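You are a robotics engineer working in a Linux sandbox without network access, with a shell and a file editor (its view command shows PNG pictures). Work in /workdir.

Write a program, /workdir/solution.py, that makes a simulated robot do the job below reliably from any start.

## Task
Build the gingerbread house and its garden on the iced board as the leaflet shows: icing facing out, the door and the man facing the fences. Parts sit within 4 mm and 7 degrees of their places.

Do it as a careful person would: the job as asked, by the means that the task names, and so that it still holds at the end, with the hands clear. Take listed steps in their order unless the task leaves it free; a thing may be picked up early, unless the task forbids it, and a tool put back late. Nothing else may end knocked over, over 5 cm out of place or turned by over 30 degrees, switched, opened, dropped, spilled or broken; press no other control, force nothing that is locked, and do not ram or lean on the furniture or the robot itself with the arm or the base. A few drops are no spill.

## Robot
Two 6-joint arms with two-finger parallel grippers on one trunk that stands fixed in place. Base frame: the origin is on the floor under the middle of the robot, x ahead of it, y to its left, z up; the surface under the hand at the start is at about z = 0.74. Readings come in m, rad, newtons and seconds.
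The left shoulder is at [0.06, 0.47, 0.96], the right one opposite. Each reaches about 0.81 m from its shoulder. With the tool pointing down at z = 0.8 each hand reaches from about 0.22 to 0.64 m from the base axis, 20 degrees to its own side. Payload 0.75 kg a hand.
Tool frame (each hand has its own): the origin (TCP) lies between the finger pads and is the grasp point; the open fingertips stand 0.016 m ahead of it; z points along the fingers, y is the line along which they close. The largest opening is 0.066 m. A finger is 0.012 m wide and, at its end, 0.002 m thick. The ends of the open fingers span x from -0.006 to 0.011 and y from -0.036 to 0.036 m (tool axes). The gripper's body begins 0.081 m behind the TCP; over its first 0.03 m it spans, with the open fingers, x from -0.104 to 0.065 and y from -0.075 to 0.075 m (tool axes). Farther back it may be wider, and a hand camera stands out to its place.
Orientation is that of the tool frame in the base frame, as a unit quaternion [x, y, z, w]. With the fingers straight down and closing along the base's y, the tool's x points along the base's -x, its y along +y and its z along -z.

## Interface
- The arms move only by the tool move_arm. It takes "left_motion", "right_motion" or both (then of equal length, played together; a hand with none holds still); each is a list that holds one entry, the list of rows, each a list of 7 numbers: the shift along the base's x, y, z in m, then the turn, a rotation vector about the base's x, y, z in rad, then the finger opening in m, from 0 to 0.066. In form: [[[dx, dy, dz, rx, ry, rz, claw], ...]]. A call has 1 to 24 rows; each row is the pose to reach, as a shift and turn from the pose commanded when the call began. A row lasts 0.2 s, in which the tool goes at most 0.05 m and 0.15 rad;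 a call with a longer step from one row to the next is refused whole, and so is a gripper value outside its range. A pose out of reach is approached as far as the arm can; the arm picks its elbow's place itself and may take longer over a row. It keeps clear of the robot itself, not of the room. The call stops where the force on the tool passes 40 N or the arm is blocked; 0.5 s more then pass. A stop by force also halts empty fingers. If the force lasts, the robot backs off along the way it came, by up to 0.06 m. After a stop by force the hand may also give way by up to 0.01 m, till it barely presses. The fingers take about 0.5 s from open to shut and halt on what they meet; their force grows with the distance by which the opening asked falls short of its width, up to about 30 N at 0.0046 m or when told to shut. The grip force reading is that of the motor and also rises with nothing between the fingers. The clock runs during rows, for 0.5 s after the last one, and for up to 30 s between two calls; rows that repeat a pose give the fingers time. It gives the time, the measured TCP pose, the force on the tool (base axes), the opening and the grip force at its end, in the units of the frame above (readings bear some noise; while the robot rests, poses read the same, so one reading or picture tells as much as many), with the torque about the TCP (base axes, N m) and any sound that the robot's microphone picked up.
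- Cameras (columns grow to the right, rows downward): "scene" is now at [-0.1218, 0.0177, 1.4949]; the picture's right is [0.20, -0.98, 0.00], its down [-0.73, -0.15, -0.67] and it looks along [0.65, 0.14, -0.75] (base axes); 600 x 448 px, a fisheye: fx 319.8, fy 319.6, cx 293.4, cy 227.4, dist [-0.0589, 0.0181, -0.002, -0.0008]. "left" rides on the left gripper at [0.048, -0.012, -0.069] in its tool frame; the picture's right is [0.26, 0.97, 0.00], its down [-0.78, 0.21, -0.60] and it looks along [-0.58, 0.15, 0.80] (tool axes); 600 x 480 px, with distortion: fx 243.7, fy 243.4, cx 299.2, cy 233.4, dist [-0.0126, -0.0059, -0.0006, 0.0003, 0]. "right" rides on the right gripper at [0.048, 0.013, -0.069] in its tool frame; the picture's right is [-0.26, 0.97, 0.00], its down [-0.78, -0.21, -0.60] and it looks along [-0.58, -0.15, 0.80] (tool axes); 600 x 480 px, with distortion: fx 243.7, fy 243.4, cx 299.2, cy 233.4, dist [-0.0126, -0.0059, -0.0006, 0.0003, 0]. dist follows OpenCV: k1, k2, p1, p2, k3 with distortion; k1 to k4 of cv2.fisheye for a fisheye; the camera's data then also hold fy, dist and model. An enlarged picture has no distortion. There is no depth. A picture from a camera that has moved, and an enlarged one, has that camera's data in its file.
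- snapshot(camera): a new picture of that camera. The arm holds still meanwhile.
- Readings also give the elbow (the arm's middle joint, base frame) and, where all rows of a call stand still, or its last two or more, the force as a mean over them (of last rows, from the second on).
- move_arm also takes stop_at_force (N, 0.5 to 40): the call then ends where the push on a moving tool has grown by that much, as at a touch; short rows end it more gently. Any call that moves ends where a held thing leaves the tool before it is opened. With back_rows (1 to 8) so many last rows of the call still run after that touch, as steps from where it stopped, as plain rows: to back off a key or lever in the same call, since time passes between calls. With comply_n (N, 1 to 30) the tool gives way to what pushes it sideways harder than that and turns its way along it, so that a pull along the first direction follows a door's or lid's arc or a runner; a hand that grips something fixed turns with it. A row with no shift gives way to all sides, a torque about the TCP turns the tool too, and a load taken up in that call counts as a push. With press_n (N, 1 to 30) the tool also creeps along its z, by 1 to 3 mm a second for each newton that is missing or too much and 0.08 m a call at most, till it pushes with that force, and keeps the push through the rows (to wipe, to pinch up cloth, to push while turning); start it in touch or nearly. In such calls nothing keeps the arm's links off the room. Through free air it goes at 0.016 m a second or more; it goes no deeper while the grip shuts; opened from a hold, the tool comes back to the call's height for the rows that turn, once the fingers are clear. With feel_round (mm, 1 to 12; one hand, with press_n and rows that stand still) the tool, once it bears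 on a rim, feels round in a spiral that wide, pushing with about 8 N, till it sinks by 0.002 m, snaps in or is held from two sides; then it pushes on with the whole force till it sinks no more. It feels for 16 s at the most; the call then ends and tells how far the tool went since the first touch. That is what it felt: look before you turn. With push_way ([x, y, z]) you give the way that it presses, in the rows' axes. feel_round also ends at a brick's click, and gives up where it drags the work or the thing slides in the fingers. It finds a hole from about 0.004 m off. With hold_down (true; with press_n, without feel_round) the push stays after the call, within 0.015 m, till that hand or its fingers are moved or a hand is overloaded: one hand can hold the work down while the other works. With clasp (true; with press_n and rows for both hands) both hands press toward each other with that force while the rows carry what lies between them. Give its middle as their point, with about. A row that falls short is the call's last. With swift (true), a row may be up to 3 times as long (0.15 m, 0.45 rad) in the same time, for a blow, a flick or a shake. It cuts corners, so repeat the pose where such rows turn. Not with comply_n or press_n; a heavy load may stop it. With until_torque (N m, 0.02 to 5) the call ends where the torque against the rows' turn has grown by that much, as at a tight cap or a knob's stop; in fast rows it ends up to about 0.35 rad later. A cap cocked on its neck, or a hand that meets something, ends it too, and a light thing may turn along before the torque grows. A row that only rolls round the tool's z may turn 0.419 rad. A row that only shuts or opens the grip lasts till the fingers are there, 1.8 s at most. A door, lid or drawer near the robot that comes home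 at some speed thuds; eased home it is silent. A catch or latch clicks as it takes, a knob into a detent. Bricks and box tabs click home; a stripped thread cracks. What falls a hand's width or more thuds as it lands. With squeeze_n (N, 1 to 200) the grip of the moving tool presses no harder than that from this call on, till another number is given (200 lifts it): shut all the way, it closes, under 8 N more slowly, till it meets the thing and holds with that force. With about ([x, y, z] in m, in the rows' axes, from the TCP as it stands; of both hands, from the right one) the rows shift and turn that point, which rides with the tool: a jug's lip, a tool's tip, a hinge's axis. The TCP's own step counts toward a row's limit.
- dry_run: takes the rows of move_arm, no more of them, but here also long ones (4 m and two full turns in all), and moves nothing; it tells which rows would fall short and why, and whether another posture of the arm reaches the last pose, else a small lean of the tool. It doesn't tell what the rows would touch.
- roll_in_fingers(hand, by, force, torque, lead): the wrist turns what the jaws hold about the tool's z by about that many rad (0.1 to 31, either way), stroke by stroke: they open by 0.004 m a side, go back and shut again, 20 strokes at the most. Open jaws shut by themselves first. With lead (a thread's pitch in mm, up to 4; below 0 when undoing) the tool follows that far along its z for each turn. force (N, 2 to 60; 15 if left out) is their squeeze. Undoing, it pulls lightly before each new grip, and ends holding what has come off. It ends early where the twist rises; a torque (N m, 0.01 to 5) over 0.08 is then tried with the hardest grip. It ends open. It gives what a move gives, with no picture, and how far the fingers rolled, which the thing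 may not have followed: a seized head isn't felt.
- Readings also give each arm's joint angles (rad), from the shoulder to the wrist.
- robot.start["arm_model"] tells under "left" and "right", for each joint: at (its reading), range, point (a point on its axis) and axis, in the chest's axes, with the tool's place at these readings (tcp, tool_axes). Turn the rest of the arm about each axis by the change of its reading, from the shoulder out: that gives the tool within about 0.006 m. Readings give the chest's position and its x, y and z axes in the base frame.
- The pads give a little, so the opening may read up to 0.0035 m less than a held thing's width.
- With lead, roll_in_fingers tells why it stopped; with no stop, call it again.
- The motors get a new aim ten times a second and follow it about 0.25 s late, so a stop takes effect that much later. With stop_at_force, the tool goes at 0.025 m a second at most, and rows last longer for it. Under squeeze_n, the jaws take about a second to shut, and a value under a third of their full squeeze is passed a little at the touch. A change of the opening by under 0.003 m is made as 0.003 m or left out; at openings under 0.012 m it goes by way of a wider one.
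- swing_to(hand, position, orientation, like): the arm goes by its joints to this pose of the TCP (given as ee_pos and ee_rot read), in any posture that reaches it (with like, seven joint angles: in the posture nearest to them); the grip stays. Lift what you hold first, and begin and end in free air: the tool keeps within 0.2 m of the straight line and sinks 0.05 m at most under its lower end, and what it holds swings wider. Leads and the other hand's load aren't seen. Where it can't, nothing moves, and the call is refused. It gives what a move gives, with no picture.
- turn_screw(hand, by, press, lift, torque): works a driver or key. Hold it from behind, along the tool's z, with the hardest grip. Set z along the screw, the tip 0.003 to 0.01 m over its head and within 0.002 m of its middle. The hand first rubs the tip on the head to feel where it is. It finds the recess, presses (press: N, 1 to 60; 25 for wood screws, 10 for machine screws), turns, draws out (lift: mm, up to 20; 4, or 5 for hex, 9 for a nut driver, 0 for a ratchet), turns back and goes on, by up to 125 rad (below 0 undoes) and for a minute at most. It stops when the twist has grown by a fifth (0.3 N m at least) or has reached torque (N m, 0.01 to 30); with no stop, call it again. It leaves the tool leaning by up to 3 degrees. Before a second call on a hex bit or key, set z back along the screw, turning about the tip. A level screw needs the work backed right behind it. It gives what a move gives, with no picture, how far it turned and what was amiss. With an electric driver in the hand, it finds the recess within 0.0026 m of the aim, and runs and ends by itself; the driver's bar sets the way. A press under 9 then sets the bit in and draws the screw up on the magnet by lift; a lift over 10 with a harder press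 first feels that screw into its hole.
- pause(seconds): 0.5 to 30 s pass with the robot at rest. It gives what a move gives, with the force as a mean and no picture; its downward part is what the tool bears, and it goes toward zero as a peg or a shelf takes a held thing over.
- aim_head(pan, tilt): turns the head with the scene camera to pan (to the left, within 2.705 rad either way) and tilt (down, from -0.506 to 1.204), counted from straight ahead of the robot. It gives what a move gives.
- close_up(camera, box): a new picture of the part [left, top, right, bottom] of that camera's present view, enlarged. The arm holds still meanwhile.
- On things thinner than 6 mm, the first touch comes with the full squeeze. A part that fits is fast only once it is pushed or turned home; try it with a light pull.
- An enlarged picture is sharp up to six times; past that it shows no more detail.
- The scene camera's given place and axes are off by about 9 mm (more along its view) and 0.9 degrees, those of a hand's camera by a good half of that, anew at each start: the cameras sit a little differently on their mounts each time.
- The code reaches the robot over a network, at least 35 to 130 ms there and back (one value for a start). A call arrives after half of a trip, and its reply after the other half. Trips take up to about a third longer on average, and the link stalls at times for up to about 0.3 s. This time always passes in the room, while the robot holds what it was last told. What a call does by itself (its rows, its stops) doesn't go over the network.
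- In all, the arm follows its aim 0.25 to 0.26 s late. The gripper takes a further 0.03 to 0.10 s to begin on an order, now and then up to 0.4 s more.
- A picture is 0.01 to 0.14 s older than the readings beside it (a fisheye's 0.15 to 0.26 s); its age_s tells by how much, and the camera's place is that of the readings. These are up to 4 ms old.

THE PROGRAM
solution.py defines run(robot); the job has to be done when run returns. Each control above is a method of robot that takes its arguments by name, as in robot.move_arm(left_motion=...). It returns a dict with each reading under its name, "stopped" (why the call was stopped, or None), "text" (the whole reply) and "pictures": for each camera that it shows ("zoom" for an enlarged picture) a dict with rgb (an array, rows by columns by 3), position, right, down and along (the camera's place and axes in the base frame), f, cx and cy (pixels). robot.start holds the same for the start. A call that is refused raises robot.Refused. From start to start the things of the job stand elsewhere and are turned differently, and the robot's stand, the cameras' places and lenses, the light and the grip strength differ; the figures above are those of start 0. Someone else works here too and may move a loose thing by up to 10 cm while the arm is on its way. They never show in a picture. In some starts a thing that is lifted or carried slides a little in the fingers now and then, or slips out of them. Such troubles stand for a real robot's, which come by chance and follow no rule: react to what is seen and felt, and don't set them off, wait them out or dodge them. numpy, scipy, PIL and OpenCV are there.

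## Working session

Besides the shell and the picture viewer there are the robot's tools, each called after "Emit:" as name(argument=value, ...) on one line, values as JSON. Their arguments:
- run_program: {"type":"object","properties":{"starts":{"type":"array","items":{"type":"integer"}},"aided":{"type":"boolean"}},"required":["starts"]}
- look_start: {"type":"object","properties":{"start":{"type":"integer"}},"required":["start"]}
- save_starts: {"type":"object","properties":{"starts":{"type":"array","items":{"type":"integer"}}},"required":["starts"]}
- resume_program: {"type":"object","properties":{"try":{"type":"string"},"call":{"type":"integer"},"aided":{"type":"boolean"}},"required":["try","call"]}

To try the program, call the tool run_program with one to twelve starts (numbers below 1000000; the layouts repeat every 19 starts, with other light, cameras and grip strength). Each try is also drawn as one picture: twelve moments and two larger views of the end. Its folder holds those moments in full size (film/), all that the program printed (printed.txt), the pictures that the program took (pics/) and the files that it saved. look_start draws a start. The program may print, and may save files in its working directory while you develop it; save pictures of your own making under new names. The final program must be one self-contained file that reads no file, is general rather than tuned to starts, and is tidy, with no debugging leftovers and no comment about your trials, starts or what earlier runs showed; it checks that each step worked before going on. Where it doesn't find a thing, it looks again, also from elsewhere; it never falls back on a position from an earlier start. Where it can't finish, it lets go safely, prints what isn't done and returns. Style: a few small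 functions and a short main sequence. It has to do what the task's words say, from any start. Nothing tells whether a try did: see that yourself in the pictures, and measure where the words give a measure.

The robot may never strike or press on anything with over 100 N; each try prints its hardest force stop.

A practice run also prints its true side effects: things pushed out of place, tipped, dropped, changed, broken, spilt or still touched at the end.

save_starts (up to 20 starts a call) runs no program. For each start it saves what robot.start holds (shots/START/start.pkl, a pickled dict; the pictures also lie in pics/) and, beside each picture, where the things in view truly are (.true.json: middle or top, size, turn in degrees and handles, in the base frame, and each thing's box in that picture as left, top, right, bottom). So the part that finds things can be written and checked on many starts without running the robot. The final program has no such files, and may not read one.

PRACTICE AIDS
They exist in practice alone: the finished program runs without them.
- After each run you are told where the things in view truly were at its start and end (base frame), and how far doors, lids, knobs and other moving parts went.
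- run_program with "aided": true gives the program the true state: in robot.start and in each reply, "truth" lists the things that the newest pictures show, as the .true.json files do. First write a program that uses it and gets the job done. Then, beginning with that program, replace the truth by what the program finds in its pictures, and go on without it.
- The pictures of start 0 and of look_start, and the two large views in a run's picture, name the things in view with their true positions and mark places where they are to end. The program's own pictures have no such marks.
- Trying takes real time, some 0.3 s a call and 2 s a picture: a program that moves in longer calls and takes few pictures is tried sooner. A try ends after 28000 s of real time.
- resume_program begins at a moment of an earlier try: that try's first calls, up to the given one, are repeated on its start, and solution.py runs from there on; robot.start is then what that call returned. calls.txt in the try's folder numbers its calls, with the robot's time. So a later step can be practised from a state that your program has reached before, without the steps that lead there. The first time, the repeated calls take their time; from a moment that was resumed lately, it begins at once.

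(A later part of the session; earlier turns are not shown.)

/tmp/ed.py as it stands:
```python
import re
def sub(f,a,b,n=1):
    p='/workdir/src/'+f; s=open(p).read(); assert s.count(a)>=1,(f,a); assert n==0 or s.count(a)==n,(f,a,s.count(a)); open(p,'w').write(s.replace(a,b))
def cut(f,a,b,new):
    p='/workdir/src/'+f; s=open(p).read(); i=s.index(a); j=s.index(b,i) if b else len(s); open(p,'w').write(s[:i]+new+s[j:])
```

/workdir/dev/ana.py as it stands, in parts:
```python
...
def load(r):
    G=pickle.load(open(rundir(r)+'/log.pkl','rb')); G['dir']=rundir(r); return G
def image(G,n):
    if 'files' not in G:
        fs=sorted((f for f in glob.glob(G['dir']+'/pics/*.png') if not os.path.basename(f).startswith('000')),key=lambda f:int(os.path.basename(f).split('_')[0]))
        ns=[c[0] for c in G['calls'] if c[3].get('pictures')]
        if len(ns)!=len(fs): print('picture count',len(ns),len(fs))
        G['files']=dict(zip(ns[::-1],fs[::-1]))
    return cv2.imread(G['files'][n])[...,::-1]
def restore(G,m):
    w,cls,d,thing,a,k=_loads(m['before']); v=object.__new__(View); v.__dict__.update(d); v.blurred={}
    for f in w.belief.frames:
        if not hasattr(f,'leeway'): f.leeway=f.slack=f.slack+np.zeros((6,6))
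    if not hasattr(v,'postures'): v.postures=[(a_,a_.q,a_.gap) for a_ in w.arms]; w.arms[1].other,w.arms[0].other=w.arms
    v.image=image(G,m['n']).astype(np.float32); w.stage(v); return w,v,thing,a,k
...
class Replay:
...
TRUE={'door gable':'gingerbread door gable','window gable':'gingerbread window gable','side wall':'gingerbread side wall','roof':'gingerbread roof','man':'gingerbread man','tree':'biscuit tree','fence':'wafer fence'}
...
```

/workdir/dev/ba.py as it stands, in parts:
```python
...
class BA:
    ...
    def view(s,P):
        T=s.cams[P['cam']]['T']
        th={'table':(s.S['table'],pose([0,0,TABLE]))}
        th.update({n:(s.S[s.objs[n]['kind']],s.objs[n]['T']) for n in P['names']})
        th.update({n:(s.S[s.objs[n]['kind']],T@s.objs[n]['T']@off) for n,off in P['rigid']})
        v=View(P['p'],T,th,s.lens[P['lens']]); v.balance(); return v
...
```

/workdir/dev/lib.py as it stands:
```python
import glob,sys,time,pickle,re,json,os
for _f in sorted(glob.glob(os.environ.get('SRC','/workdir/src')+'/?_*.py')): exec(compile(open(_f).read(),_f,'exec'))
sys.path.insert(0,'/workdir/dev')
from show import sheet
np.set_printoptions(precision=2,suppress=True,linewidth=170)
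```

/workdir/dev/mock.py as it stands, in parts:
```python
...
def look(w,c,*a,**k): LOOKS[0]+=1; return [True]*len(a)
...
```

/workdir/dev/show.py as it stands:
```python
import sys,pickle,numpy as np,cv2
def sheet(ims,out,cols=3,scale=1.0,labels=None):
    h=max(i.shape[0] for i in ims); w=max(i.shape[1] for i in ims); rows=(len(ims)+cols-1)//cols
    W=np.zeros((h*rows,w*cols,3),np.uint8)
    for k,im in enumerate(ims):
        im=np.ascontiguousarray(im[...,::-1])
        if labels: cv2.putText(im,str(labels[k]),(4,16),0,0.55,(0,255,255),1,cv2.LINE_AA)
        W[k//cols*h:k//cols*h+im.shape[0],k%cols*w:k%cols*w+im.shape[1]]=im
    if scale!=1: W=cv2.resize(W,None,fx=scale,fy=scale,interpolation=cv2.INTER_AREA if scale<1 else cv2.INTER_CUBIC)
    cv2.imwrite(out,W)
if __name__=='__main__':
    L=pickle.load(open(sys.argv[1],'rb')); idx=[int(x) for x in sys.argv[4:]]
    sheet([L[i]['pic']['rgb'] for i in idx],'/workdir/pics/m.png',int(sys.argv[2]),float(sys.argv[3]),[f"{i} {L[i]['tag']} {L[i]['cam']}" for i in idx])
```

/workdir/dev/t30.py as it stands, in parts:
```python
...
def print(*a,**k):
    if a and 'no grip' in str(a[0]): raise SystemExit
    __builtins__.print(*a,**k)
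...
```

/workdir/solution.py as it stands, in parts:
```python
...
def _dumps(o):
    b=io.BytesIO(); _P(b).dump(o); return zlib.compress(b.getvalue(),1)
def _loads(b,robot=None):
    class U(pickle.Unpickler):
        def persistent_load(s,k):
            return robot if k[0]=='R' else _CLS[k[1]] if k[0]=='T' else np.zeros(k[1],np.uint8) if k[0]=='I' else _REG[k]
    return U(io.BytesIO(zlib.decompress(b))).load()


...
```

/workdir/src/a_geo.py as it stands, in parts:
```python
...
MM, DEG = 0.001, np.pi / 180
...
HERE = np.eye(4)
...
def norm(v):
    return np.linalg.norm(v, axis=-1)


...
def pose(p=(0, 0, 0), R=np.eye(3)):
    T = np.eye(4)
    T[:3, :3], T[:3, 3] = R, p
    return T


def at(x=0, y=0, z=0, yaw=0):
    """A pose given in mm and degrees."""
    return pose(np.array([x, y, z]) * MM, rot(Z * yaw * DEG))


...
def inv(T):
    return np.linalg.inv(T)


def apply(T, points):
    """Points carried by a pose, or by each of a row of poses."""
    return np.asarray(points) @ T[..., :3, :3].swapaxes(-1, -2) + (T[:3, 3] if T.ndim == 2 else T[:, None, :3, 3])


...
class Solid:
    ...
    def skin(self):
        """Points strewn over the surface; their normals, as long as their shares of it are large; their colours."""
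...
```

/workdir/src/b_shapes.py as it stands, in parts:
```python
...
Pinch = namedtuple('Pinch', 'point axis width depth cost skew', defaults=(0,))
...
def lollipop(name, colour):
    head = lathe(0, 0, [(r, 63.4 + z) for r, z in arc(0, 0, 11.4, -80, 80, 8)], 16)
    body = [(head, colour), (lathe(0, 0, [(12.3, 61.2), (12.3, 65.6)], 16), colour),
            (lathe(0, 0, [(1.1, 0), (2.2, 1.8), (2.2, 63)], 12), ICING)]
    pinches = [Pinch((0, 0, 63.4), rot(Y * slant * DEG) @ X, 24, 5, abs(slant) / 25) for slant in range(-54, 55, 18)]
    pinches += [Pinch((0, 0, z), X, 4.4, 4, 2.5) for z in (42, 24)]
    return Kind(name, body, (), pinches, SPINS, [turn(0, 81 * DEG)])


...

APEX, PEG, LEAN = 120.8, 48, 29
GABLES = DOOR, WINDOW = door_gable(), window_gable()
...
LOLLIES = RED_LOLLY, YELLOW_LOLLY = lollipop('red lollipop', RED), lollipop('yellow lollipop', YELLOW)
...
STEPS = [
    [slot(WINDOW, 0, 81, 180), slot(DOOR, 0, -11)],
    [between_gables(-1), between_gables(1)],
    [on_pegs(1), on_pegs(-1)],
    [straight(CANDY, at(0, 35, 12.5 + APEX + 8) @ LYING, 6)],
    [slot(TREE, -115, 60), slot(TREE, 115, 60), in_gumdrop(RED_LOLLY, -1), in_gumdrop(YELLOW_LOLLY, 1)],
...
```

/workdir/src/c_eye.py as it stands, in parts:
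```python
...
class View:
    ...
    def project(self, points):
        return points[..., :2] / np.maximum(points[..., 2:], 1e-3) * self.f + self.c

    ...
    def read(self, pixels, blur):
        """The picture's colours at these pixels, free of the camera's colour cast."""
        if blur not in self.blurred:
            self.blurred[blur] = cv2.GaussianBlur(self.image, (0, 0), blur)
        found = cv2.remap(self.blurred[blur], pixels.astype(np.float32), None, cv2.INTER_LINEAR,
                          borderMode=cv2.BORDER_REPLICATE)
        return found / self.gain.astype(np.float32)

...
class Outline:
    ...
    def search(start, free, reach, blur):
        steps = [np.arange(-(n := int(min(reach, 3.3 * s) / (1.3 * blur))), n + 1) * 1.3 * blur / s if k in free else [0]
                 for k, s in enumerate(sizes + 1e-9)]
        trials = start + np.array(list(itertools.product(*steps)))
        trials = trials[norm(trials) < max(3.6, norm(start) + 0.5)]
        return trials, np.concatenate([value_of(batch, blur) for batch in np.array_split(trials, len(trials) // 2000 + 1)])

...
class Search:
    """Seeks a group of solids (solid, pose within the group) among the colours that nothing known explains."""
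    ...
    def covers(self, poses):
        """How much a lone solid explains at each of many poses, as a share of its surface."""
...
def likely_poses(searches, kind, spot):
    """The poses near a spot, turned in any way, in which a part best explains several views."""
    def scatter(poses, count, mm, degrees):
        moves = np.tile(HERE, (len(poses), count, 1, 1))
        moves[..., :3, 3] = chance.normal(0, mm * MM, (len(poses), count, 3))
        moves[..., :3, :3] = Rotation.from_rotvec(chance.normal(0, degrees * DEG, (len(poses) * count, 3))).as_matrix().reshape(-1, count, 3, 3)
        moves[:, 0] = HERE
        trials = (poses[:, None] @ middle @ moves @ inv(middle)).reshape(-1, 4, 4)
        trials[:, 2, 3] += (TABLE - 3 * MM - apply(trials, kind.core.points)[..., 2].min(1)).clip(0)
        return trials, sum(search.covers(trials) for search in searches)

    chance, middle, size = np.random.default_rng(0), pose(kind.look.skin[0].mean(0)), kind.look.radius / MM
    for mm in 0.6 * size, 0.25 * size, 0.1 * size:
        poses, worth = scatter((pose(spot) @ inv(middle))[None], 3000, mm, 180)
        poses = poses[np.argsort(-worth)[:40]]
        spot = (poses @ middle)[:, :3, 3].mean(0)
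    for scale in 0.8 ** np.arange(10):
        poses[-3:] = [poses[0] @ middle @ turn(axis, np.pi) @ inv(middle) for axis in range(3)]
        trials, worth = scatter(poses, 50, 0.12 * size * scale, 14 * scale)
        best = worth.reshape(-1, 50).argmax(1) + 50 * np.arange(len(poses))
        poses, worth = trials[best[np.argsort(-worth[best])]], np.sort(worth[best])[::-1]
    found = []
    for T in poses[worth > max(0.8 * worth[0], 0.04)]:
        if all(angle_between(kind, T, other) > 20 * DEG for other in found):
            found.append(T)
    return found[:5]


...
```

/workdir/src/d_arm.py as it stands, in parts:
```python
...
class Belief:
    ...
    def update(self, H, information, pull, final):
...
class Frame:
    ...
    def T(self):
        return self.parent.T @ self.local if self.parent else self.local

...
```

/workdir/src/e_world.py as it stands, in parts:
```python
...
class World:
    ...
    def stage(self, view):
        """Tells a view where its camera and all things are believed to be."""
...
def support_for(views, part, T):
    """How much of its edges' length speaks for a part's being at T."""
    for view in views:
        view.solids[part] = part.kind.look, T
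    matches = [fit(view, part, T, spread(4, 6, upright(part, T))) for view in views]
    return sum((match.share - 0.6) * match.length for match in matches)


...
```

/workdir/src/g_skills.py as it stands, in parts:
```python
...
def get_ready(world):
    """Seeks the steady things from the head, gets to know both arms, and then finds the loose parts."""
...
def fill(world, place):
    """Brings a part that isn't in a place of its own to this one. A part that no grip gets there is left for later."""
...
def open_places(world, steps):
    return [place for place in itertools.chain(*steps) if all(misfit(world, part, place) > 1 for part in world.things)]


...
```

View /workdir/pics/m.png

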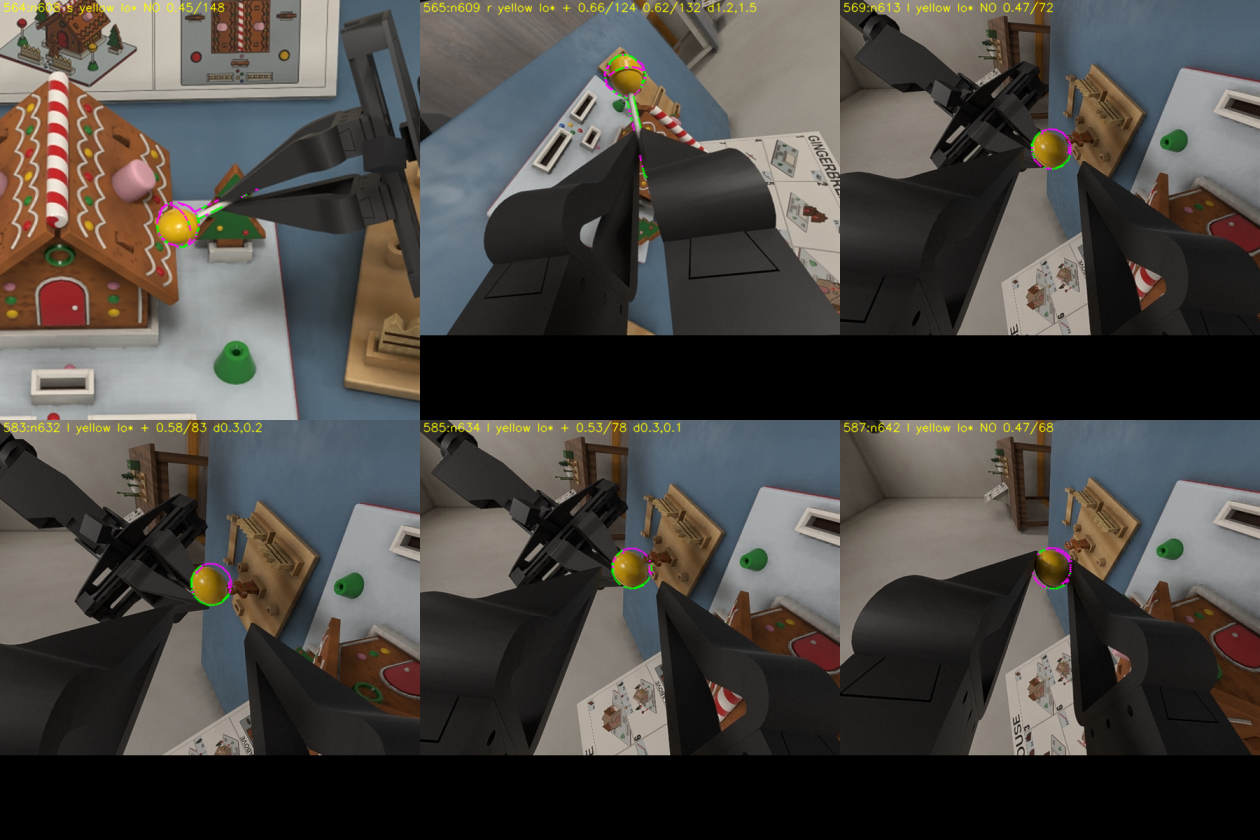

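```bash
cd /workdir && cat > dev/t40.py <<'E'
# raw crops around a part: RUN:START idx...
import sys
__name__='x'; exec(open('/workdir/dev/ana.py').read())
ims=[];lab=[]
for a in sys.argv[2:]:
    R,i=a.rsplit(':',1); G=load(R); m=G['meas'][int(i)]; w,v,t,_,_=restore(G,m)
    p=v.project(apply(inv(v.T)@m['T'],t.kind.core.corners)); c=(p.min(0)+p.max(0))/2; h=max(np.ptp(p,axis=0).max()*0.65,20)
    M=np.array([[150/h,0,150-c[0]*150/h],[0,150/h,150-c[1]*150/h]])
    ims.append(cv2.warpAffine(v.image.astype(np.uint8),M,(300,300),flags=cv2.INTER_CUBIC)); lab.append(a+' n%d'%m['n'])
sheet(ims,'/workdir/pics/m.png',int(sys.argv[1]),1,lab)
E
timeout 200 python dev/t40.py 4 14:80:561 14:80:562 14:80:563 14:80:564 14:80:586 14:80:599 14:80:621 14:80:632; timeout 100 python dev/ana.py 14:51 tr2 800 900 | cut -c1-150
```

```text
717:n803 r ic+0.8/367 tr+0.7/266 e(-0.3 -1.0 -1.1) y-90/-90 t0/0
#803 pick_up right red lollipop
718:n808 r reNO0.3/164 e(-20.7 11.1 22.7) y122/136 t132/81
719:n809 s re+0.9/136 e(-20.1 10.7 20.9) y122/136 t132/81
720:n811 r reNO0.5/140 e(-20.1 10.7 20.9) y122/136 t132/81
721:n812 s re+0.8/144 e(-19.5 10.3 19.9) y122/136 t132/81
#814 !! the fingers missed the red lollipop
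723:n819 s re+0.8/142 e(-19.5 11.3 20.4) y147/136 t131/81
722:n821 r re+0.6/178 e(-19.8 10.7 20.0) y146/136 t132/81
#821 pick_up right red lollipop
724:n824 r reNO0.3/186 e(-19.5 11.3 20.4) y147/136 t131/81
725:n825 s re+0.8/142 e(-19.5 11.4 20.4) y147/136 t131/81
726:n827 r reNO0.4/189 e(-19.5 11.4 20.4) y147/136 t131/81
727:n828 s re+0.9/99 e(-19.5 11.5 20.4) y147/136 t131/81
#830 !! the fingers missed the red lollipop
729:n835 s re+0.9/134 e(-1.1 -0.3 -0.0) y-72/136 t81/81
728:n837 r re+1.0/173 e(-0.3 -1.6 1.9) y-72/136 t82/81
#837 pick_up right red lollipop
730:n839 r re+1.0/176 e(-1.0 -0.4 -0.2) y-72/136 t81/81
731:n841 r re+1.0/165 e(-1.2 -0.3 0.0) y-72/136 t81/81
732:n846 s re*+1.0/61 e(-1.1 -0.1 0.1) y-70/137 t82/81
733:n847 r re*+0.9/188 e(-1.2 -0.1 0.1) y-70/137 t81/81
#847 put_down right red lollipop
735:n851 s ic+0.7/88 re*_0.0/6 e(0.1 -0.8 1.0) y151/29 t0/1
737:n852 r ic+0.7/92 re*+0.9/183 e(-0.7 -0.7 0.2) y151/29 t1/1
739:n855 l ic+0.7/450 re*+0.9/151 e(0.2 -1.3 -0.7) y150/28 t1/1
741:n856 s ic+0.8/59 re*_0.0/0 e(0.2 -1.3 -0.7) y150/28 t1/1
743:n857 r ic+0.7/165 re*+0.9/182 e(0.1 -1.0 -0.3) y150/28 t1/1
745:n861 l ic+0.7/429 re*+0.9/117 e(0.1 -0.5 0.5) y150/28 t0/0
747:n862 s ic+0.8/50 re*_0.0/0 e(0.1 -0.5 0.5) y150/28 t0/0
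749:n863 r ic+0.6/215 re*+0.9/150 e(0.1 -0.6 0.4) y150/28 t0/0
751:n865 l ic+0.7/392 re*+0.9/109 e(0.5 -0.4 0.0) y150/28 t0/1
753:n866 s ic+0.8/46 re*_0.0/0 e(0.5 -0.4 0.0) y150/28 t0/1
755:n867 r ic+0.7/262 re*+0.9/141 e(0.6 -0.5 -0.1) y150/28 t0/1
757:n871 r ic+0.8/170 re+1.0/142 e(0.3 -0.3 -0.1) y150/28 t2/3
#871 pick_up right yellow lollipop
758:n877 r ye+1.0/198 e(-0.5 -0.3 1.3) y114/145 t92/92
759:n879 r ye+1.0/198 e(-0.5 -0.3 1.2) y115/145 t92/92
760:n884 s ye*+0.6/113 e(-0.7 -0.3 0.4) y114/145 t92/92
761:n885 r ye*NO0.4/154 e(-0.7 -0.3 0.4) y114/145 t92/92
#885 hand_over right yellow lollipop
762:n888 s ye*+0.7/131 e(-0.5 -0.0 0.9) y-91/-160 t79/79
763:n889 r ye*+0.6/144 e(-0.2 -1.0 0.5) y-91/-160 t80/79
765:n891 l fi+0.8/150 ye*NO0.4/152 e(-0.9 -0.5 0.3) y-92/-160 t80/79
767:n892 s fi+0.9/57 ye*+0.7/135 e(-1.0 -0.2 0.4) y-92/-160 t80/79
769:n894 l fi+0.8/167 ye*NO0.4/137 e(-0.7 -0.1 0.1) y-92/-160 t80/79
771:n895 s fi+0.9/55 ye*+0.7/127 e(-0.8 -0.1 0.0) y-92/-160 t79/79
#897 !! the fingers missed the yellow lollipop
```

View /workdir/pics/m.png

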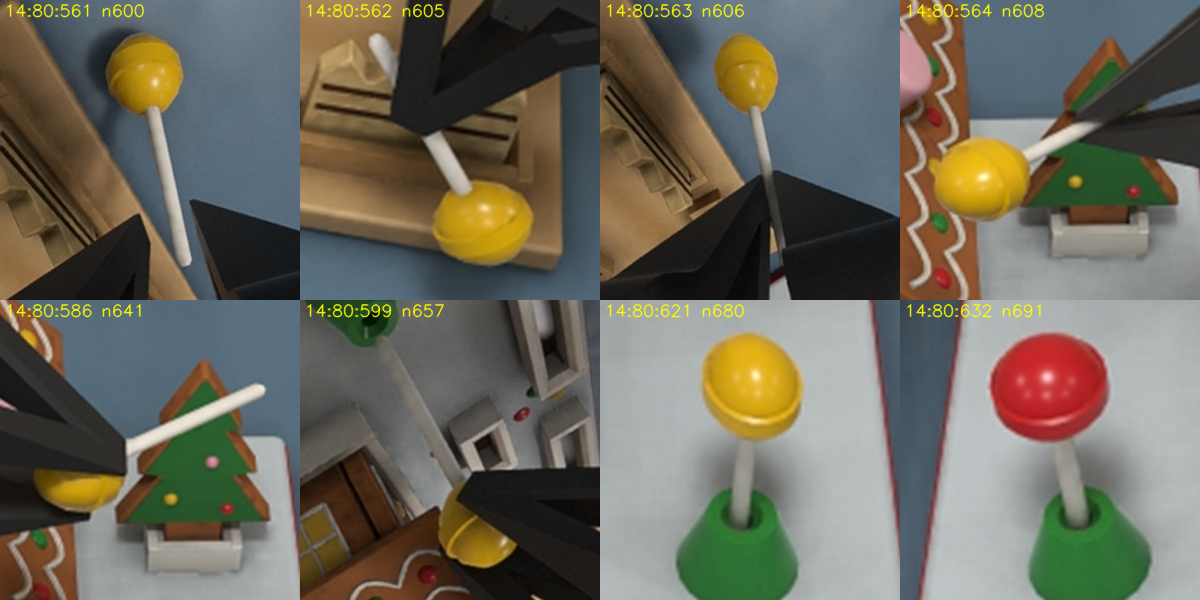

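```bash
cd /workdir && cat > dev/t41.py <<'E'
import sys
__name__='x'; exec(open('/workdir/dev/ana.py').read())
for R in sys.argv[1:]:
    G=load(R); last={}; D={}
    for n,name,kw,o in G['calls']:
        if name=='move_arm' and 'refused' not in o:
            side='left' if 'left_motion' in kw else 'right'; c=kw[side+'_motion'][0][-1][6]*1000; g=o[side+'_finger_gap']*1000
            if side in last and c>0 and last[side]-c>5: D.setdefault(side[0],[]).append(g-c)
            last[side]=c
    print(R,{k:'%.2f %.2f [%.2f %.2f]'%(np.mean(v),np.std(v),min(v),max(v)) for k,v in D.items()})
E
timeout 300 python dev/t41.py 14:80 14:51 14:37 14:57 14:62 14:68; timeout 100 python dev/ana.py 14:51 tr2 36 75 | cut -c1-150;  timeout 100 python dev/ana.py 14:37 tr2 36 80 | cut -c1-150; timeout 100 python dev/ana.py 14:37 tr2 715 765 | cut -c1-150
```

```text
14:80 {'l': '2.84 8.36 [-1.30 24.90]', 'r': '4.81 8.97 [-0.70 28.10]'}
14:51 {'l': '-0.15 1.00 [-1.30 1.20]', 'r': '3.54 8.21 [-0.80 25.20]'}
14:37 {'l': '0.26 1.23 [-1.10 1.80]', 'r': '6.00 10.26 [-0.90 29.10]'}
14:57 {'l': '3.50 6.71 [-1.20 16.80]', 'r': '0.35 0.54 [-0.30 1.00]'}
14:62 {'l': '0.34 0.45 [-0.40 1.00]', 'r': '3.57 6.55 [-1.10 17.70]'}
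14:68 {'l': '0.50 0.61 [-0.30 1.00]', 'r': '7.63 11.92 [-1.10 29.60]'}
17:n36 r fi+0.9/153
18:n37 r ic+0.9/450 e(-0.0 -0.0 -0.7) y-90/-90 t0/0
19:n41 r fi+1.0/255
20:n42 r ic+0.9/450 e(-0.0 -0.0 -0.7) y-90/-90 t0/0
21:n46 r fi+0.9/270
22:n47 r ic+0.9/450 e(-0.0 -0.0 -0.7) y-90/-90 t0/0
24:n51 s ro+0.9/450 e(-1.9 0.1 -0.1) y90/-90 t0/0
23:n53 l ro+0.9/450 e(-3.0 -0.4 -0.4) y90/-90 t0/0
26:n56 s ro+0.8/450 e(-1.6 0.6 -0.8) y73/73 t0/0
25:n59 l ro+0.9/450 e(-1.6 0.6 -0.6) y73/73 t1/0
28:n63 s re+0.8/138 e(-21.8 9.6 19.4) y122/136 t132/81
27:n65 r re+0.5/180 e(-22.0 8.5 19.8) y123/136 t130/81
17:n37 r fi+1.0/227
18:n38 r ic+0.9/450 e(0.0 -0.0 -0.7) y-90/-90 t0/0
19:n40 r fi+1.0/356
20:n41 r ic+0.9/450 e(0.0 -0.0 -0.7) y-90/-90 t0/0
21:n44 r fi+0.9/253
22:n45 r ic+0.9/450 e(0.0 -0.0 -0.7) y-90/-90 t0/0
24:n49 s ro+0.9/450 e(2.1 0.9 -1.0) y115/115 t0/0
23:n52 l ro+0.9/450 e(1.4 -0.2 -1.3) y115/115 t0/0
26:n56 s ro+0.9/450 e(3.3 0.2 -0.7) y172/172 t0/0
25:n58 l ro+0.9/450 e(3.4 -0.3 -0.9) y172/172 t1/0
547:n715 r ic+0.8/283 re+0.8/152 e(1.4 -0.2 -0.3) y165/72 t0/1
#715 pick_up right yellow lollipop
548:n720 r yeNO0.4/199 e(-31.1 14.1 28.1) y-160/81 t157/81
549:n721 s ye+0.8/131 e(-31.1 14.1 28.1) y-160/81 t157/81
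550:n723 r yeNO0.3/196 e(-31.1 14.1 28.1) y-160/81 t157/81
551:n724 s ye+0.8/131 e(-31.1 14.2 28.2) y-160/81 t157/81
#726 !! the fingers missed the yellow lollipop
553:n738 s ye+0.9/131 e(-31.1 14.4 28.5) y-155/81 t157/81
552:n740 r yeNO0.3/197 e(-31.2 14.7 28.4) y-155/81 t156/81
#740 pick_up right yellow lollipop
554:n743 r yeNO0.4/190 e(-31.1 14.4 28.5) y-155/81 t157/81
555:n744 s ye+0.9/133 e(-31.2 14.5 28.6) y-155/81 t157/81
556:n746 r yeNO0.4/188 e(-31.2 14.5 28.6) y-155/81 t157/81
557:n747 s ye+0.9/134 e(-31.4 14.6 28.8) y-155/81 t157/81
#751 !! the fingers missed the yellow lollipop
```

```bash
cd /workdir && cat > dev/t42.py <<'E'
# contact sheet of raw pictures by call number: RUN:START COLS SCALE n n n (or lo-hi)
import sys
__name__='x'; exec(open('/workdir/dev/ana.py').read())
G=load(sys.argv[1]); pics={c[0]:c[2].get('camera') for c in G['calls'] if c[3].get('pictures')}; ns=[]
for a in sys.argv[4:]:
    lo,hi=(map(int,a.split('-')) if '-' in a else (int(a),int(a))); ns+=[n for n in pics if lo<=n<=hi]
sheet([np.ascontiguousarray(image(G,n)) for n in ns],'/workdir/pics/m.png',int(sys.argv[2]),float(sys.argv[3]),['%d %s'%(n,pics[n]) for n in ns])
E
cat dev/t34.py; timeout 100 python dev/t42.py 14:37 4 0.5 59-80 735-740
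```

```text
# multi-view search on logged pairs (head, hand) of loose parts
import sys
__name__='x'
exec(open('/workdir/dev/ana.py').read())
for R in sys.argv[2:]:
    G=load(R); be=board_error(G); ms=[m for m in G['meas'] if re.search(sys.argv[1],m['name']) and not m['held']]
    picks=[n for n,t in G['notes'] if t.startswith('pick_up') and re.search(sys.argv[1],t)][:4]
    for n in picks:
        b=[m for m in ms if m['n']==n and m['cam']!='scene']; a=[m for m in ms if n-14<m['n']<n and m['cam']=='scene']
        if not a or not b: continue
        views=[]
        for m in a[-1],b[-1]:
            w,v,t,_,_=restore(G,m); t.known=False; w.stage(v); views.append(v)
        t0=time.process_time(); S=[Search(v,[(t.kind.look,HERE)],3) for v in views]
        spot=next(S[0].blobs(),None); tr=truth_of(m,m['T'])
        if spot is None: print(R,n,t.kind.name,'NO BLOB'); continue
        P=likely_poses(S,t.kind,spot); t1=time.process_time()-t0; out=[]
        for T in P:
            sc=[]
            for v in views:
                v.solids[t]=t.kind.look,T; sc.append(fit(v,t,T,spread(4,6,pose(t.kind.core.centre))))
            out.append((sum((x.share-0.5)*x.length for x in sc),'%.2f %s e%s t%.0f;'%(sum(s.covers(T[None]) for s in S)[0],'/'.join('%.2f'%x.share for x in sc),((apply(T,t.kind.core.centre)-tr['centre']-be(n))/MM).round(),np.degrees(np.arccos(T[2,2])))))
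        print(R[4:],n,t.kind.name[:4],'blob',((spot-tr['centre'])/MM).round(),'true t%.0f'%tr['tilt'],' '.join(s for _,s in sorted(out,reverse=True)[:2]),len(P),'cpu %.1f'%t1,flush=True)
```

View /workdir/pics/m.png

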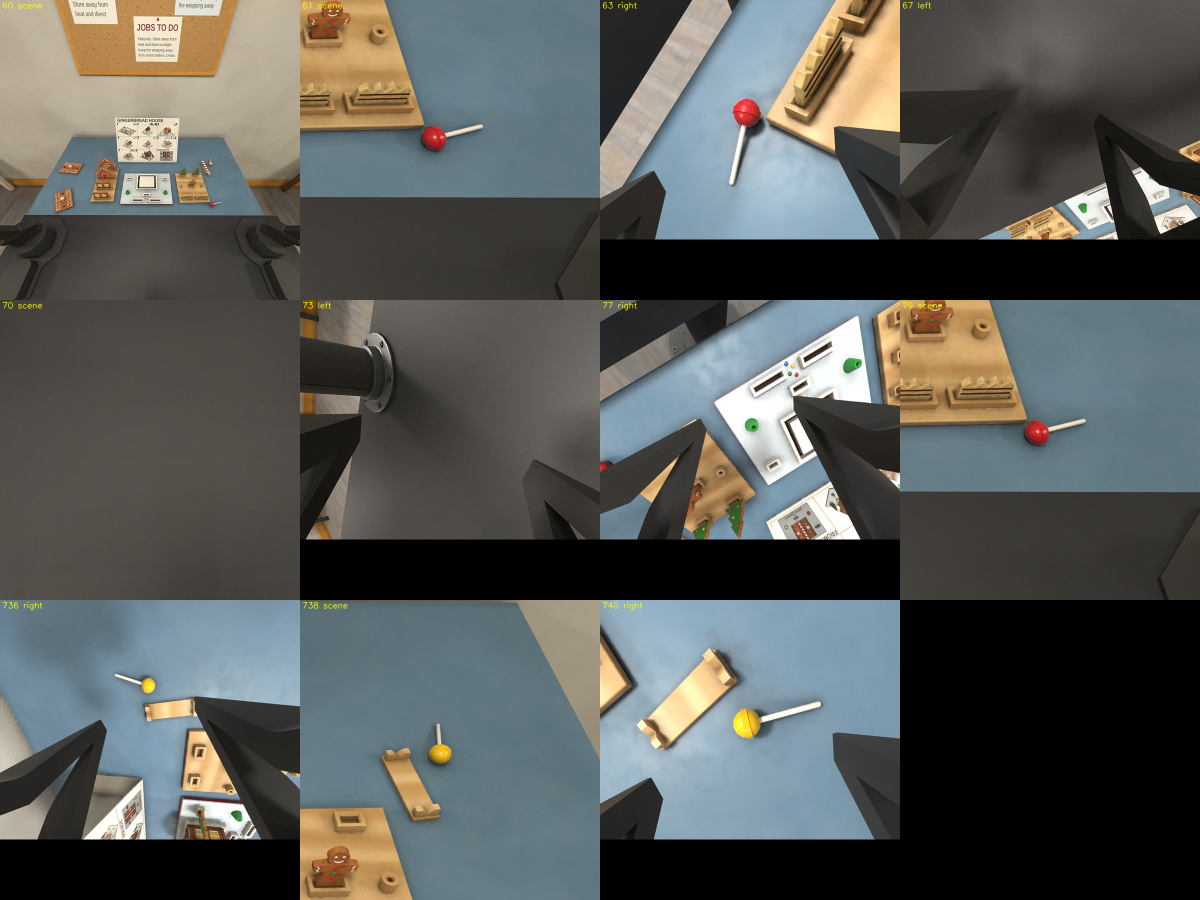

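```bash
cd /workdir && cat dev/lib.py | head -30; cat > dev/t43.py <<'E'
# captures the inputs of likely_poses from replays (needs SRC of that run)
import sys
__name__='x'; exec(open('/workdir/dev/ana.py').read())
_lp=likely_poses; _loc=locate
def locate(w,part,spot):
    cur.update(w=w,part=part); return _loc(w,part,spot)
def likely_poses(searches,kind,spot):
    n=cur['w'].robot.n; tr=[t for c in G['calls'] if n-40<c[0]<=n+2 for t in c[3].get('truth',()) if t['name']==TRUE.get(kind.name,kind.name)]
    views=[{k:(v.astype(np.uint8).ravel() if k=='image' else v) for k,v in s.view.__dict__.items() if k not in('blurred','solids')} for s in searches]
    cases.append(dict(R=R,n=n,truth=tr,blob=_dumps((cur['w'],cur['part'],views,spot))))
    return _lp(searches,kind,spot)
Replay.__name__='_Robot'
for R in sys.argv[1:]:
    R,*more=R.split('+'); G=load(R); cases=[]; cur={}
    try: w=World(Replay(G)); get_ready(w)
    except Replay.End as e: print('end',e)
    for n in map(int,more):
        w=_loads(G['cks'][n][1],Replay(G,n)); name=G['cks'][n][0][5:]
        try: fill(w,next(p for p in open_places(w,STEPS) if p.kind.name==name))
        except (Replay.End,Trouble) as e: print('end',e)
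    pickle.dump(cases,open('/workdir/dev/loc_%s.pkl'%R.replace(':','_'),'wb')); print(R,[c['n'] for c in cases],flush=True)
E
(SRC=/workdir/old/src_4 timeout 550 python dev/t43.py 14:37+715 14:51+803 14:57 14:62 14:50+152 14:68 > /tmp/a.txt 2>&1 &  SRC=/workdir/old/src_4 timeout 550 python dev/t43.py 14:80 14:85 14:59 14:64 14:52 14:65 > /tmp/b.txt 2>&1; wait); cat /tmp/a.txt /tmp/b.txt | cut -c1-300
```

```text
import glob,sys,time,pickle,re,json,os
for _f in sorted(glob.glob(os.environ.get('SRC','/workdir/src')+'/?_*.py')): exec(compile(open(_f).read(),_f,'exec'))
sys.path.insert(0,'/workdir/dev')
from show import sheet
np.set_printoptions(precision=2,suppress=True,linewidth=170)
the fingers missed the yellow lollipop
the fingers missed the yellow lollipop
end move_arm
14:37 [52, 58, 63, 73, 82, 88, 90, 92, 97, 104, 109, 118, 123, 130, 137, 141, 149, 151, 155, 159, 167, 170, 173, 178, 189, 196, 733, 740, 758, 764]
the fingers missed the red lollipop
the fingers missed the red lollipop
14:51 [53, 59, 65, 71, 77, 80, 82, 95, 99, 101, 103, 108, 116, 121, 126, 132, 136, 143, 147, 151, 159, 161, 164, 174, 178, 183, 192, 821, 837]
14:57 [50, 56, 67, 69, 71, 76, 79, 81, 88, 90, 92, 102, 104, 106, 111, 113, 116, 122, 124, 126, 136, 138, 140, 145, 147, 150, 155, 169, 175]
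14:62 [53, 58, 63, 68]
Traceback (most recent call last):
  File "/workdir/dev/t43.py", line 18, in <module>
    w=_loads(G['cks'][n][1],Replay(G,n)); name=G['cks'][n][0][5:]
             ~~~~~~~~^^^
KeyError: 152
14:80 [50, 56, 62, 67]
14:85 [55, 61, 67, 72]
14:59 [52, 58, 65, 71]
14:64 [57, 63, 70, 77]
can't find the red lollipop
14:52 [49, 54, 60, 63, 65, 76, 80, 89, 94, 96, 99, 105, 108, 111, 118, 120, 122, 127, 131, 133, 135, 143, 145, 147, 153, 157, 160, 162, 171, 177, 179, 181, 187, 204, 212, 214, 216, 221, 231, 236, 241, 243, 253, 260, 269, 275, 284, 290, 300, 304, 306, 308, 313, 315, 317, 325, 333]
can't find the yellow lollipop
14:65 [52, 57, 63, 66, 68, 74, 80, 85, 88, 90, 99, 106, 113, 117, 120, 122, 127, 134, 136, 138, 143, 147, 155, 158, 162, 166, 182, 188, 195, 197, 199, 204, 209, 217, 223, 228, 233, 240, 244, 247, 250, 255, 262, 273, 279, 285, 291, 298, 302, 306, 313, 318]
```

```bash
cd /workdir && SRC=/workdir/old/src_4 timeout 200 python dev/t43.py 14:50 14:68 ; cat > dev/t44.py <<'E'
import sys
__name__='x'; exec(open('/workdir/dev/ana.py').read())
def cases(pat,near=True):
    for f in sorted(glob.glob('/workdir/dev/loc_*.pkl')):
        for c in pickle.load(open(f,'rb')):
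            w,part,views,spot=_loads(c['blob'])
            if not re.search(pat,c['R']+' '+part.kind.name+' %d'%c['n']): continue
            tr=min(c['truth'],key=lambda t:norm(t['centre']-spot)) if c['truth'] else None
            if near!=(tr is not None and norm(tr['centre']-spot)<0.075): continue
            vs=[]
            for d in views:
                v=object.__new__(View); v.__dict__.update(d); v.blurred={}; v.image=d['image'].reshape(d['size'][1],d['size'][0],3).astype(np.float32); w.stage(v); vs.append(v)
            yield c,w,part,vs,spot,tr
if sys.argv[1]!='-':
  for c,w,part,vs,spot,tr in cases(sys.argv[1],sys.argv[2]=='n'):
    t0=time.process_time(); S=[Search(v,[(part.kind.look,HERE)],3) for v in vs]; P=likely_poses(S,part.kind,spot); t1=time.process_time()-t0
    out=sorted(((support_for(vs,part,T),T) for T in P),key=lambda x:-x[0])
    print(c['R'][3:],c['n'],part.kind.name[:3],len(vs),'spot',((spot-(tr['centre'] if tr else 0))/MM).round(),'t%.0f'%(tr['tilt'] if tr else 0),
          *('| %.0f %s e%.0f t%.0f'%(s/MM,'/'.join('%.2f'%x.covers(T[None])[0] for x in S),norm(apply(T,part.kind.core.centre)-(tr['centre'] if tr else 0))/MM,np.degrees(np.arccos(T[2,2]))) for s,T in out[:1]),len(P),'%.1fs'%t1,flush=True)
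E
(timeout 500 python dev/t44.py 'red' n > /tmp/a.txt 2>&1 & timeout 500 python dev/t44.py 'yel' n > /tmp/b.txt 2>&1; wait); cat /tmp/a.txt /tmp/b.txt | cut -c1-200
```

```text
14:50 [47, 52, 67, 71, 75, 82, 86, 90, 98, 103]
14:68 [54, 61, 67, 81, 85, 87, 89, 94, 96, 99, 108, 111, 115, 117, 119, 124, 126, 128, 137, 142]
37 63 red 2 spot [-8. 20. -1.] t81 | -8 0.19/0.11 e37 t155 3 1.8s
37 82 red 2 spot [-16.  25.   1.] t81 | -25 0.19/0.11 e38 t156 2 1.5s
37 104 red 2 spot [ -6. -12.  -3.] t81 | 173 0.20/0.14 e6 t83 1 1.6s
50 98 red 2 spot [  1. -36.   1.] t81 | 78 0.20/0.13 e16 t100 3 1.7s
51 65 red 2 spot [-28.  -4.  -2.] t81 | 39 0.17/0.11 e34 t130 2 1.5s
51 821 red 2 spot [-24.  -7.  -2.] t81 | 68 0.19/0.11 e34 t132 3 1.6s
51 837 red 2 spot [-24.  -7.  -2.] t81 | 157 0.18/0.22 e5 t81 2 1.5s
52 171 red 2 spot [-12.  13.  -3.] t81 | -48 0.15/0.16 e37 t151 4 1.5s
52 269 red 2 spot [-16.  18.  -2.] t81 | -38 0.11/0.17 e26 t88 4 1.4s
52 325 red 2 spot [-22.   7.   2.] t81 | -48 0.15/0.13 e41 t159 3 1.5s
57 169 red 2 spot [-19. -13.  -1.] t81 | 145 0.16/0.21 e5 t79 1 1.5s
59 65 red 2 spot [-9. 16. -1.] t81 | 162 0.18/0.22 e7 t84 1 1.5s
62 63 red 2 spot [ -5. -24.  -1.] t81 | 100 0.23/0.19 e4 t82 1 1.6s
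64 70 red 2 spot [ 12. -26.  -1.] t81 | 159 0.22/0.20 e3 t81 1 1.6s
65 74 red 2 spot [ 16. -22.  -6.] t90 | 179 0.22/0.21 e2 t89 1 1.8s
68 67 red 2 spot [  3. -25.  -2.] t81 | -8 0.09/0.15 e29 t143 4 1.6s
68 137 red 2 spot [ 14. -16.  -3.] t81 | 153 0.20/0.18 e3 t80 1 1.7s
80 62 red 2 spot [-16.   7. -11.] t102 | 182 0.24/0.22 e4 t103 1 1.8s
85 67 red 2 spot [ 1. 26. -8.] t94 | 149 0.20/0.22 e7 t94 1 1.6s
37 109 yel 2 spot [-20.   4.  -2.] t81 | -10 0.17/0.08 e47 t154 2 1.8s
37 149 yel 2 spot [-22.  -1.  -3.] t81 | 16 0.18/0.07 e47 t155 1 1.5s
37 151 yel 3 spot [-35.  14.  28.] t81 | -21 0.17/0.00/0.07 e47 t150 2 2.2s
37 196 yel 2 spot [-30.   2.  -1.] t81 | 9 0.18/0.09 e47 t156 2 1.5s
37 733 yel 2 spot [-20.  -0.  -2.] t81 | -28 0.18/0.15 e48 t153 2 1.5s
37 740 yel 2 spot [-28.   3.   0.] t81 | 2 0.18/0.10 e47 t156 2 1.5s
37 758 yel 2 spot [-20.  -0.  -2.] t81 | -3 0.18/0.11 e47 t155 2 1.5s
37 764 yel 2 spot [-28.   2.   0.] t81 | -18 0.18/0.08 e48 t154 2 1.5s
50 103 yel 2 spot [ 25. -28.  -7.] t92 | 71 0.08/0.21 e6 t79 3 1.5s
51 71 yel 2 spot [17. 25. -7.] t92 | -2 0.19/0.08 e20 t118 3 1.5s
51 192 yel 2 spot [10. 27. -5.] t92 | 153 0.23/0.20 e5 t94 1 1.5s
52 333 yel 2 spot [-10.  19.  -2.] t81 | 129 0.17/0.21 e6 t87 1 1.7s
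57 175 yel 2 spot [-11. -26.  -2.] t81 | 15 0.20/0.10 e21 t114 4 1.6s
59 71 yel 2 spot [-6. 22. -2.] t81 | 150 0.20/0.23 e7 t80 1 1.6s
62 68 yel 2 spot [ -1.  27. -10.] t100 | 135 0.22/0.20 e6 t103 1 1.6s
64 77 yel 2 spot [-16. -12. -13.] t104 | 142 0.21/0.18 e3 t106 1 1.6s
65 80 yel 2 spot [ 19. -29. -13.] t81 | -20 0.11/0.20 e46 t99 3 1.8s
65 106 yel 2 spot [-14. -21.  44.] t81 0 1.8s
65 247 yel 3 spot [-23.  41.  31.] t81 0 2.7s
68 142 yel 2 spot [ -1. -21.  -6.] t90 | 149 0.21/0.21 e3 t90 1 1.7s
80 67 yel 2 spot [ -1. -19. -25.] t139 | 133 0.25/0.18 e4 t140 1 1.6s
85 72 yel 2 spot [-13.   8.  -2.] t81 | 153 0.19/0.22 e8 t83 1 1.7s
```

```bash
cd /workdir && python - <<'E'
exec(open('/tmp/ed.py').read())
sub('c_eye.py',"""    chance, middle, size = np.random.default_rng(0), pose(kind.look.skin[0].mean(0)), kind.look.radius / MM
    for mm in 0.6 * size, 0.25 * size, 0.1 * size:
""","""    chance, size = np.random.default_rng(0), kind.look.radius / MM
    middle = at(z=BALL) if kind in LOLLIES else pose(kind.look.skin[0].mean(0))
    for mm in size * np.array([0.6, 0.25, 0.1, 0.04]):
""")
sub('b_shapes.py',"63.4 + z","BALL + z")
sub('b_shapes.py',"Pinch((0, 0, 63.4),","Pinch((0, 0, BALL),")
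sub('b_shapes.py',"APEX, PEG, LEAN = 120.8, 48, 29","APEX, PEG, BALL, LEAN = 120.8, 48, 63.4, 29")
E
(timeout 500 python dev/t44.py 'red' n > /tmp/a.txt 2>&1 & timeout 500 python dev/t44.py 'yel' n > /tmp/b.txt 2>&1; wait); cat /tmp/a.txt /tmp/b.txt | cut -c1-200 | sed 's/spot.*\] //'
```

```text
37 63 red 2 t81 | 169 0.20/0.20 e6 t83 1 2.0s
37 82 red 2 t81 | 177 0.19/0.21 e6 t82 1 1.9s
37 104 red 2 t81 | 178 0.20/0.14 e6 t82 1 1.9s
50 98 red 2 t81 | 125 0.19/0.23 e3 t82 1 2.0s
51 65 red 2 t81 | 127 0.17/0.21 e6 t80 1 1.8s
51 821 red 2 t81 | 137 0.19/0.22 e6 t79 1 1.9s
51 837 red 2 t81 | 152 0.18/0.23 e5 t79 1 1.7s
52 171 red 2 t81 | 109 0.14/0.20 e6 t82 2 1.9s
52 269 red 2 t81 | 105 0.15/0.20 e6 t82 3 1.8s
52 325 red 2 t81 | 111 0.15/0.19 e5 t80 2 1.8s
57 169 red 2 t81 | 126 0.17/0.20 e5 t81 1 1.9s
59 65 red 2 t81 | 173 0.18/0.22 e7 t84 1 1.7s
62 63 red 2 t81 | 111 0.22/0.19 e4 t79 1 1.8s
64 70 red 2 t81 | 156 0.22/0.20 e2 t82 1 1.7s
65 74 red 2 t90 | 175 0.22/0.21 e2 t90 1 2.0s
68 67 red 2 t81 | 149 0.19/0.20 e5 t83 1 1.8s
68 137 red 2 t81 | 152 0.20/0.19 e4 t81 1 1.8s
80 62 red 2 t102 | 179 0.24/0.22 e4 t105 1 1.8s
85 67 red 2 t94 | 162 0.20/0.21 e7 t95 1 1.9s
37 109 yel 2 t81 | 144 0.17/0.16 e8 t80 1 2.0s
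37 149 yel 2 t81 | 135 0.18/0.14 e7 t77 2 1.8s
37 151 yel 3 t81 | 10 0.18/-0.05/0.13 e6 t79 3 2.5s
37 196 yel 2 t81 | 148 0.17/0.19 e9 t77 1 1.8s
37 733 yel 2 t81 | 149 0.19/0.23 e7 t81 1 1.8s
37 740 yel 2 t81 | 137 0.18/0.19 e8 t86 2 1.7s
37 758 yel 2 t81 | 140 0.19/0.17 e7 t83 2 1.9s
37 764 yel 2 t81 | 156 0.19/0.15 e7 t84 2 1.8s
50 103 yel 2 t92 | 88 0.09/0.21 e4 t81 3 1.9s
51 71 yel 2 t92 | 148 0.23/0.23 e5 t93 1 1.9s
51 192 yel 2 t92 | 162 0.23/0.21 e6 t93 1 1.8s
52 333 yel 2 t81 | 133 0.18/0.21 e6 t81 2 1.9s
57 175 yel 2 t81 | 138 0.20/0.22 e3 t82 2 2.0s
59 71 yel 2 t81 | 153 0.19/0.24 e7 t79 1 1.8s
62 68 yel 2 t100 | 135 0.22/0.20 e5 t103 1 1.8s
64 77 yel 2 t104 | 138 0.20/0.18 e3 t102 1 1.9s
65 80 yel 2 t81 | 103 0.11/0.22 e5 t88 3 1.9s
65 106 yel 2 t81 0 1.9s
65 247 yel 3 t81 0 3.0s
68 142 yel 2 t90 | 155 0.21/0.22 e4 t88 1 2.0s
80 67 yel 2 t139 | 168 0.25/0.19 e4 t138 1 2.0s
85 72 yel 2 t81 | 154 0.19/0.21 e8 t86 1 2.0s
```

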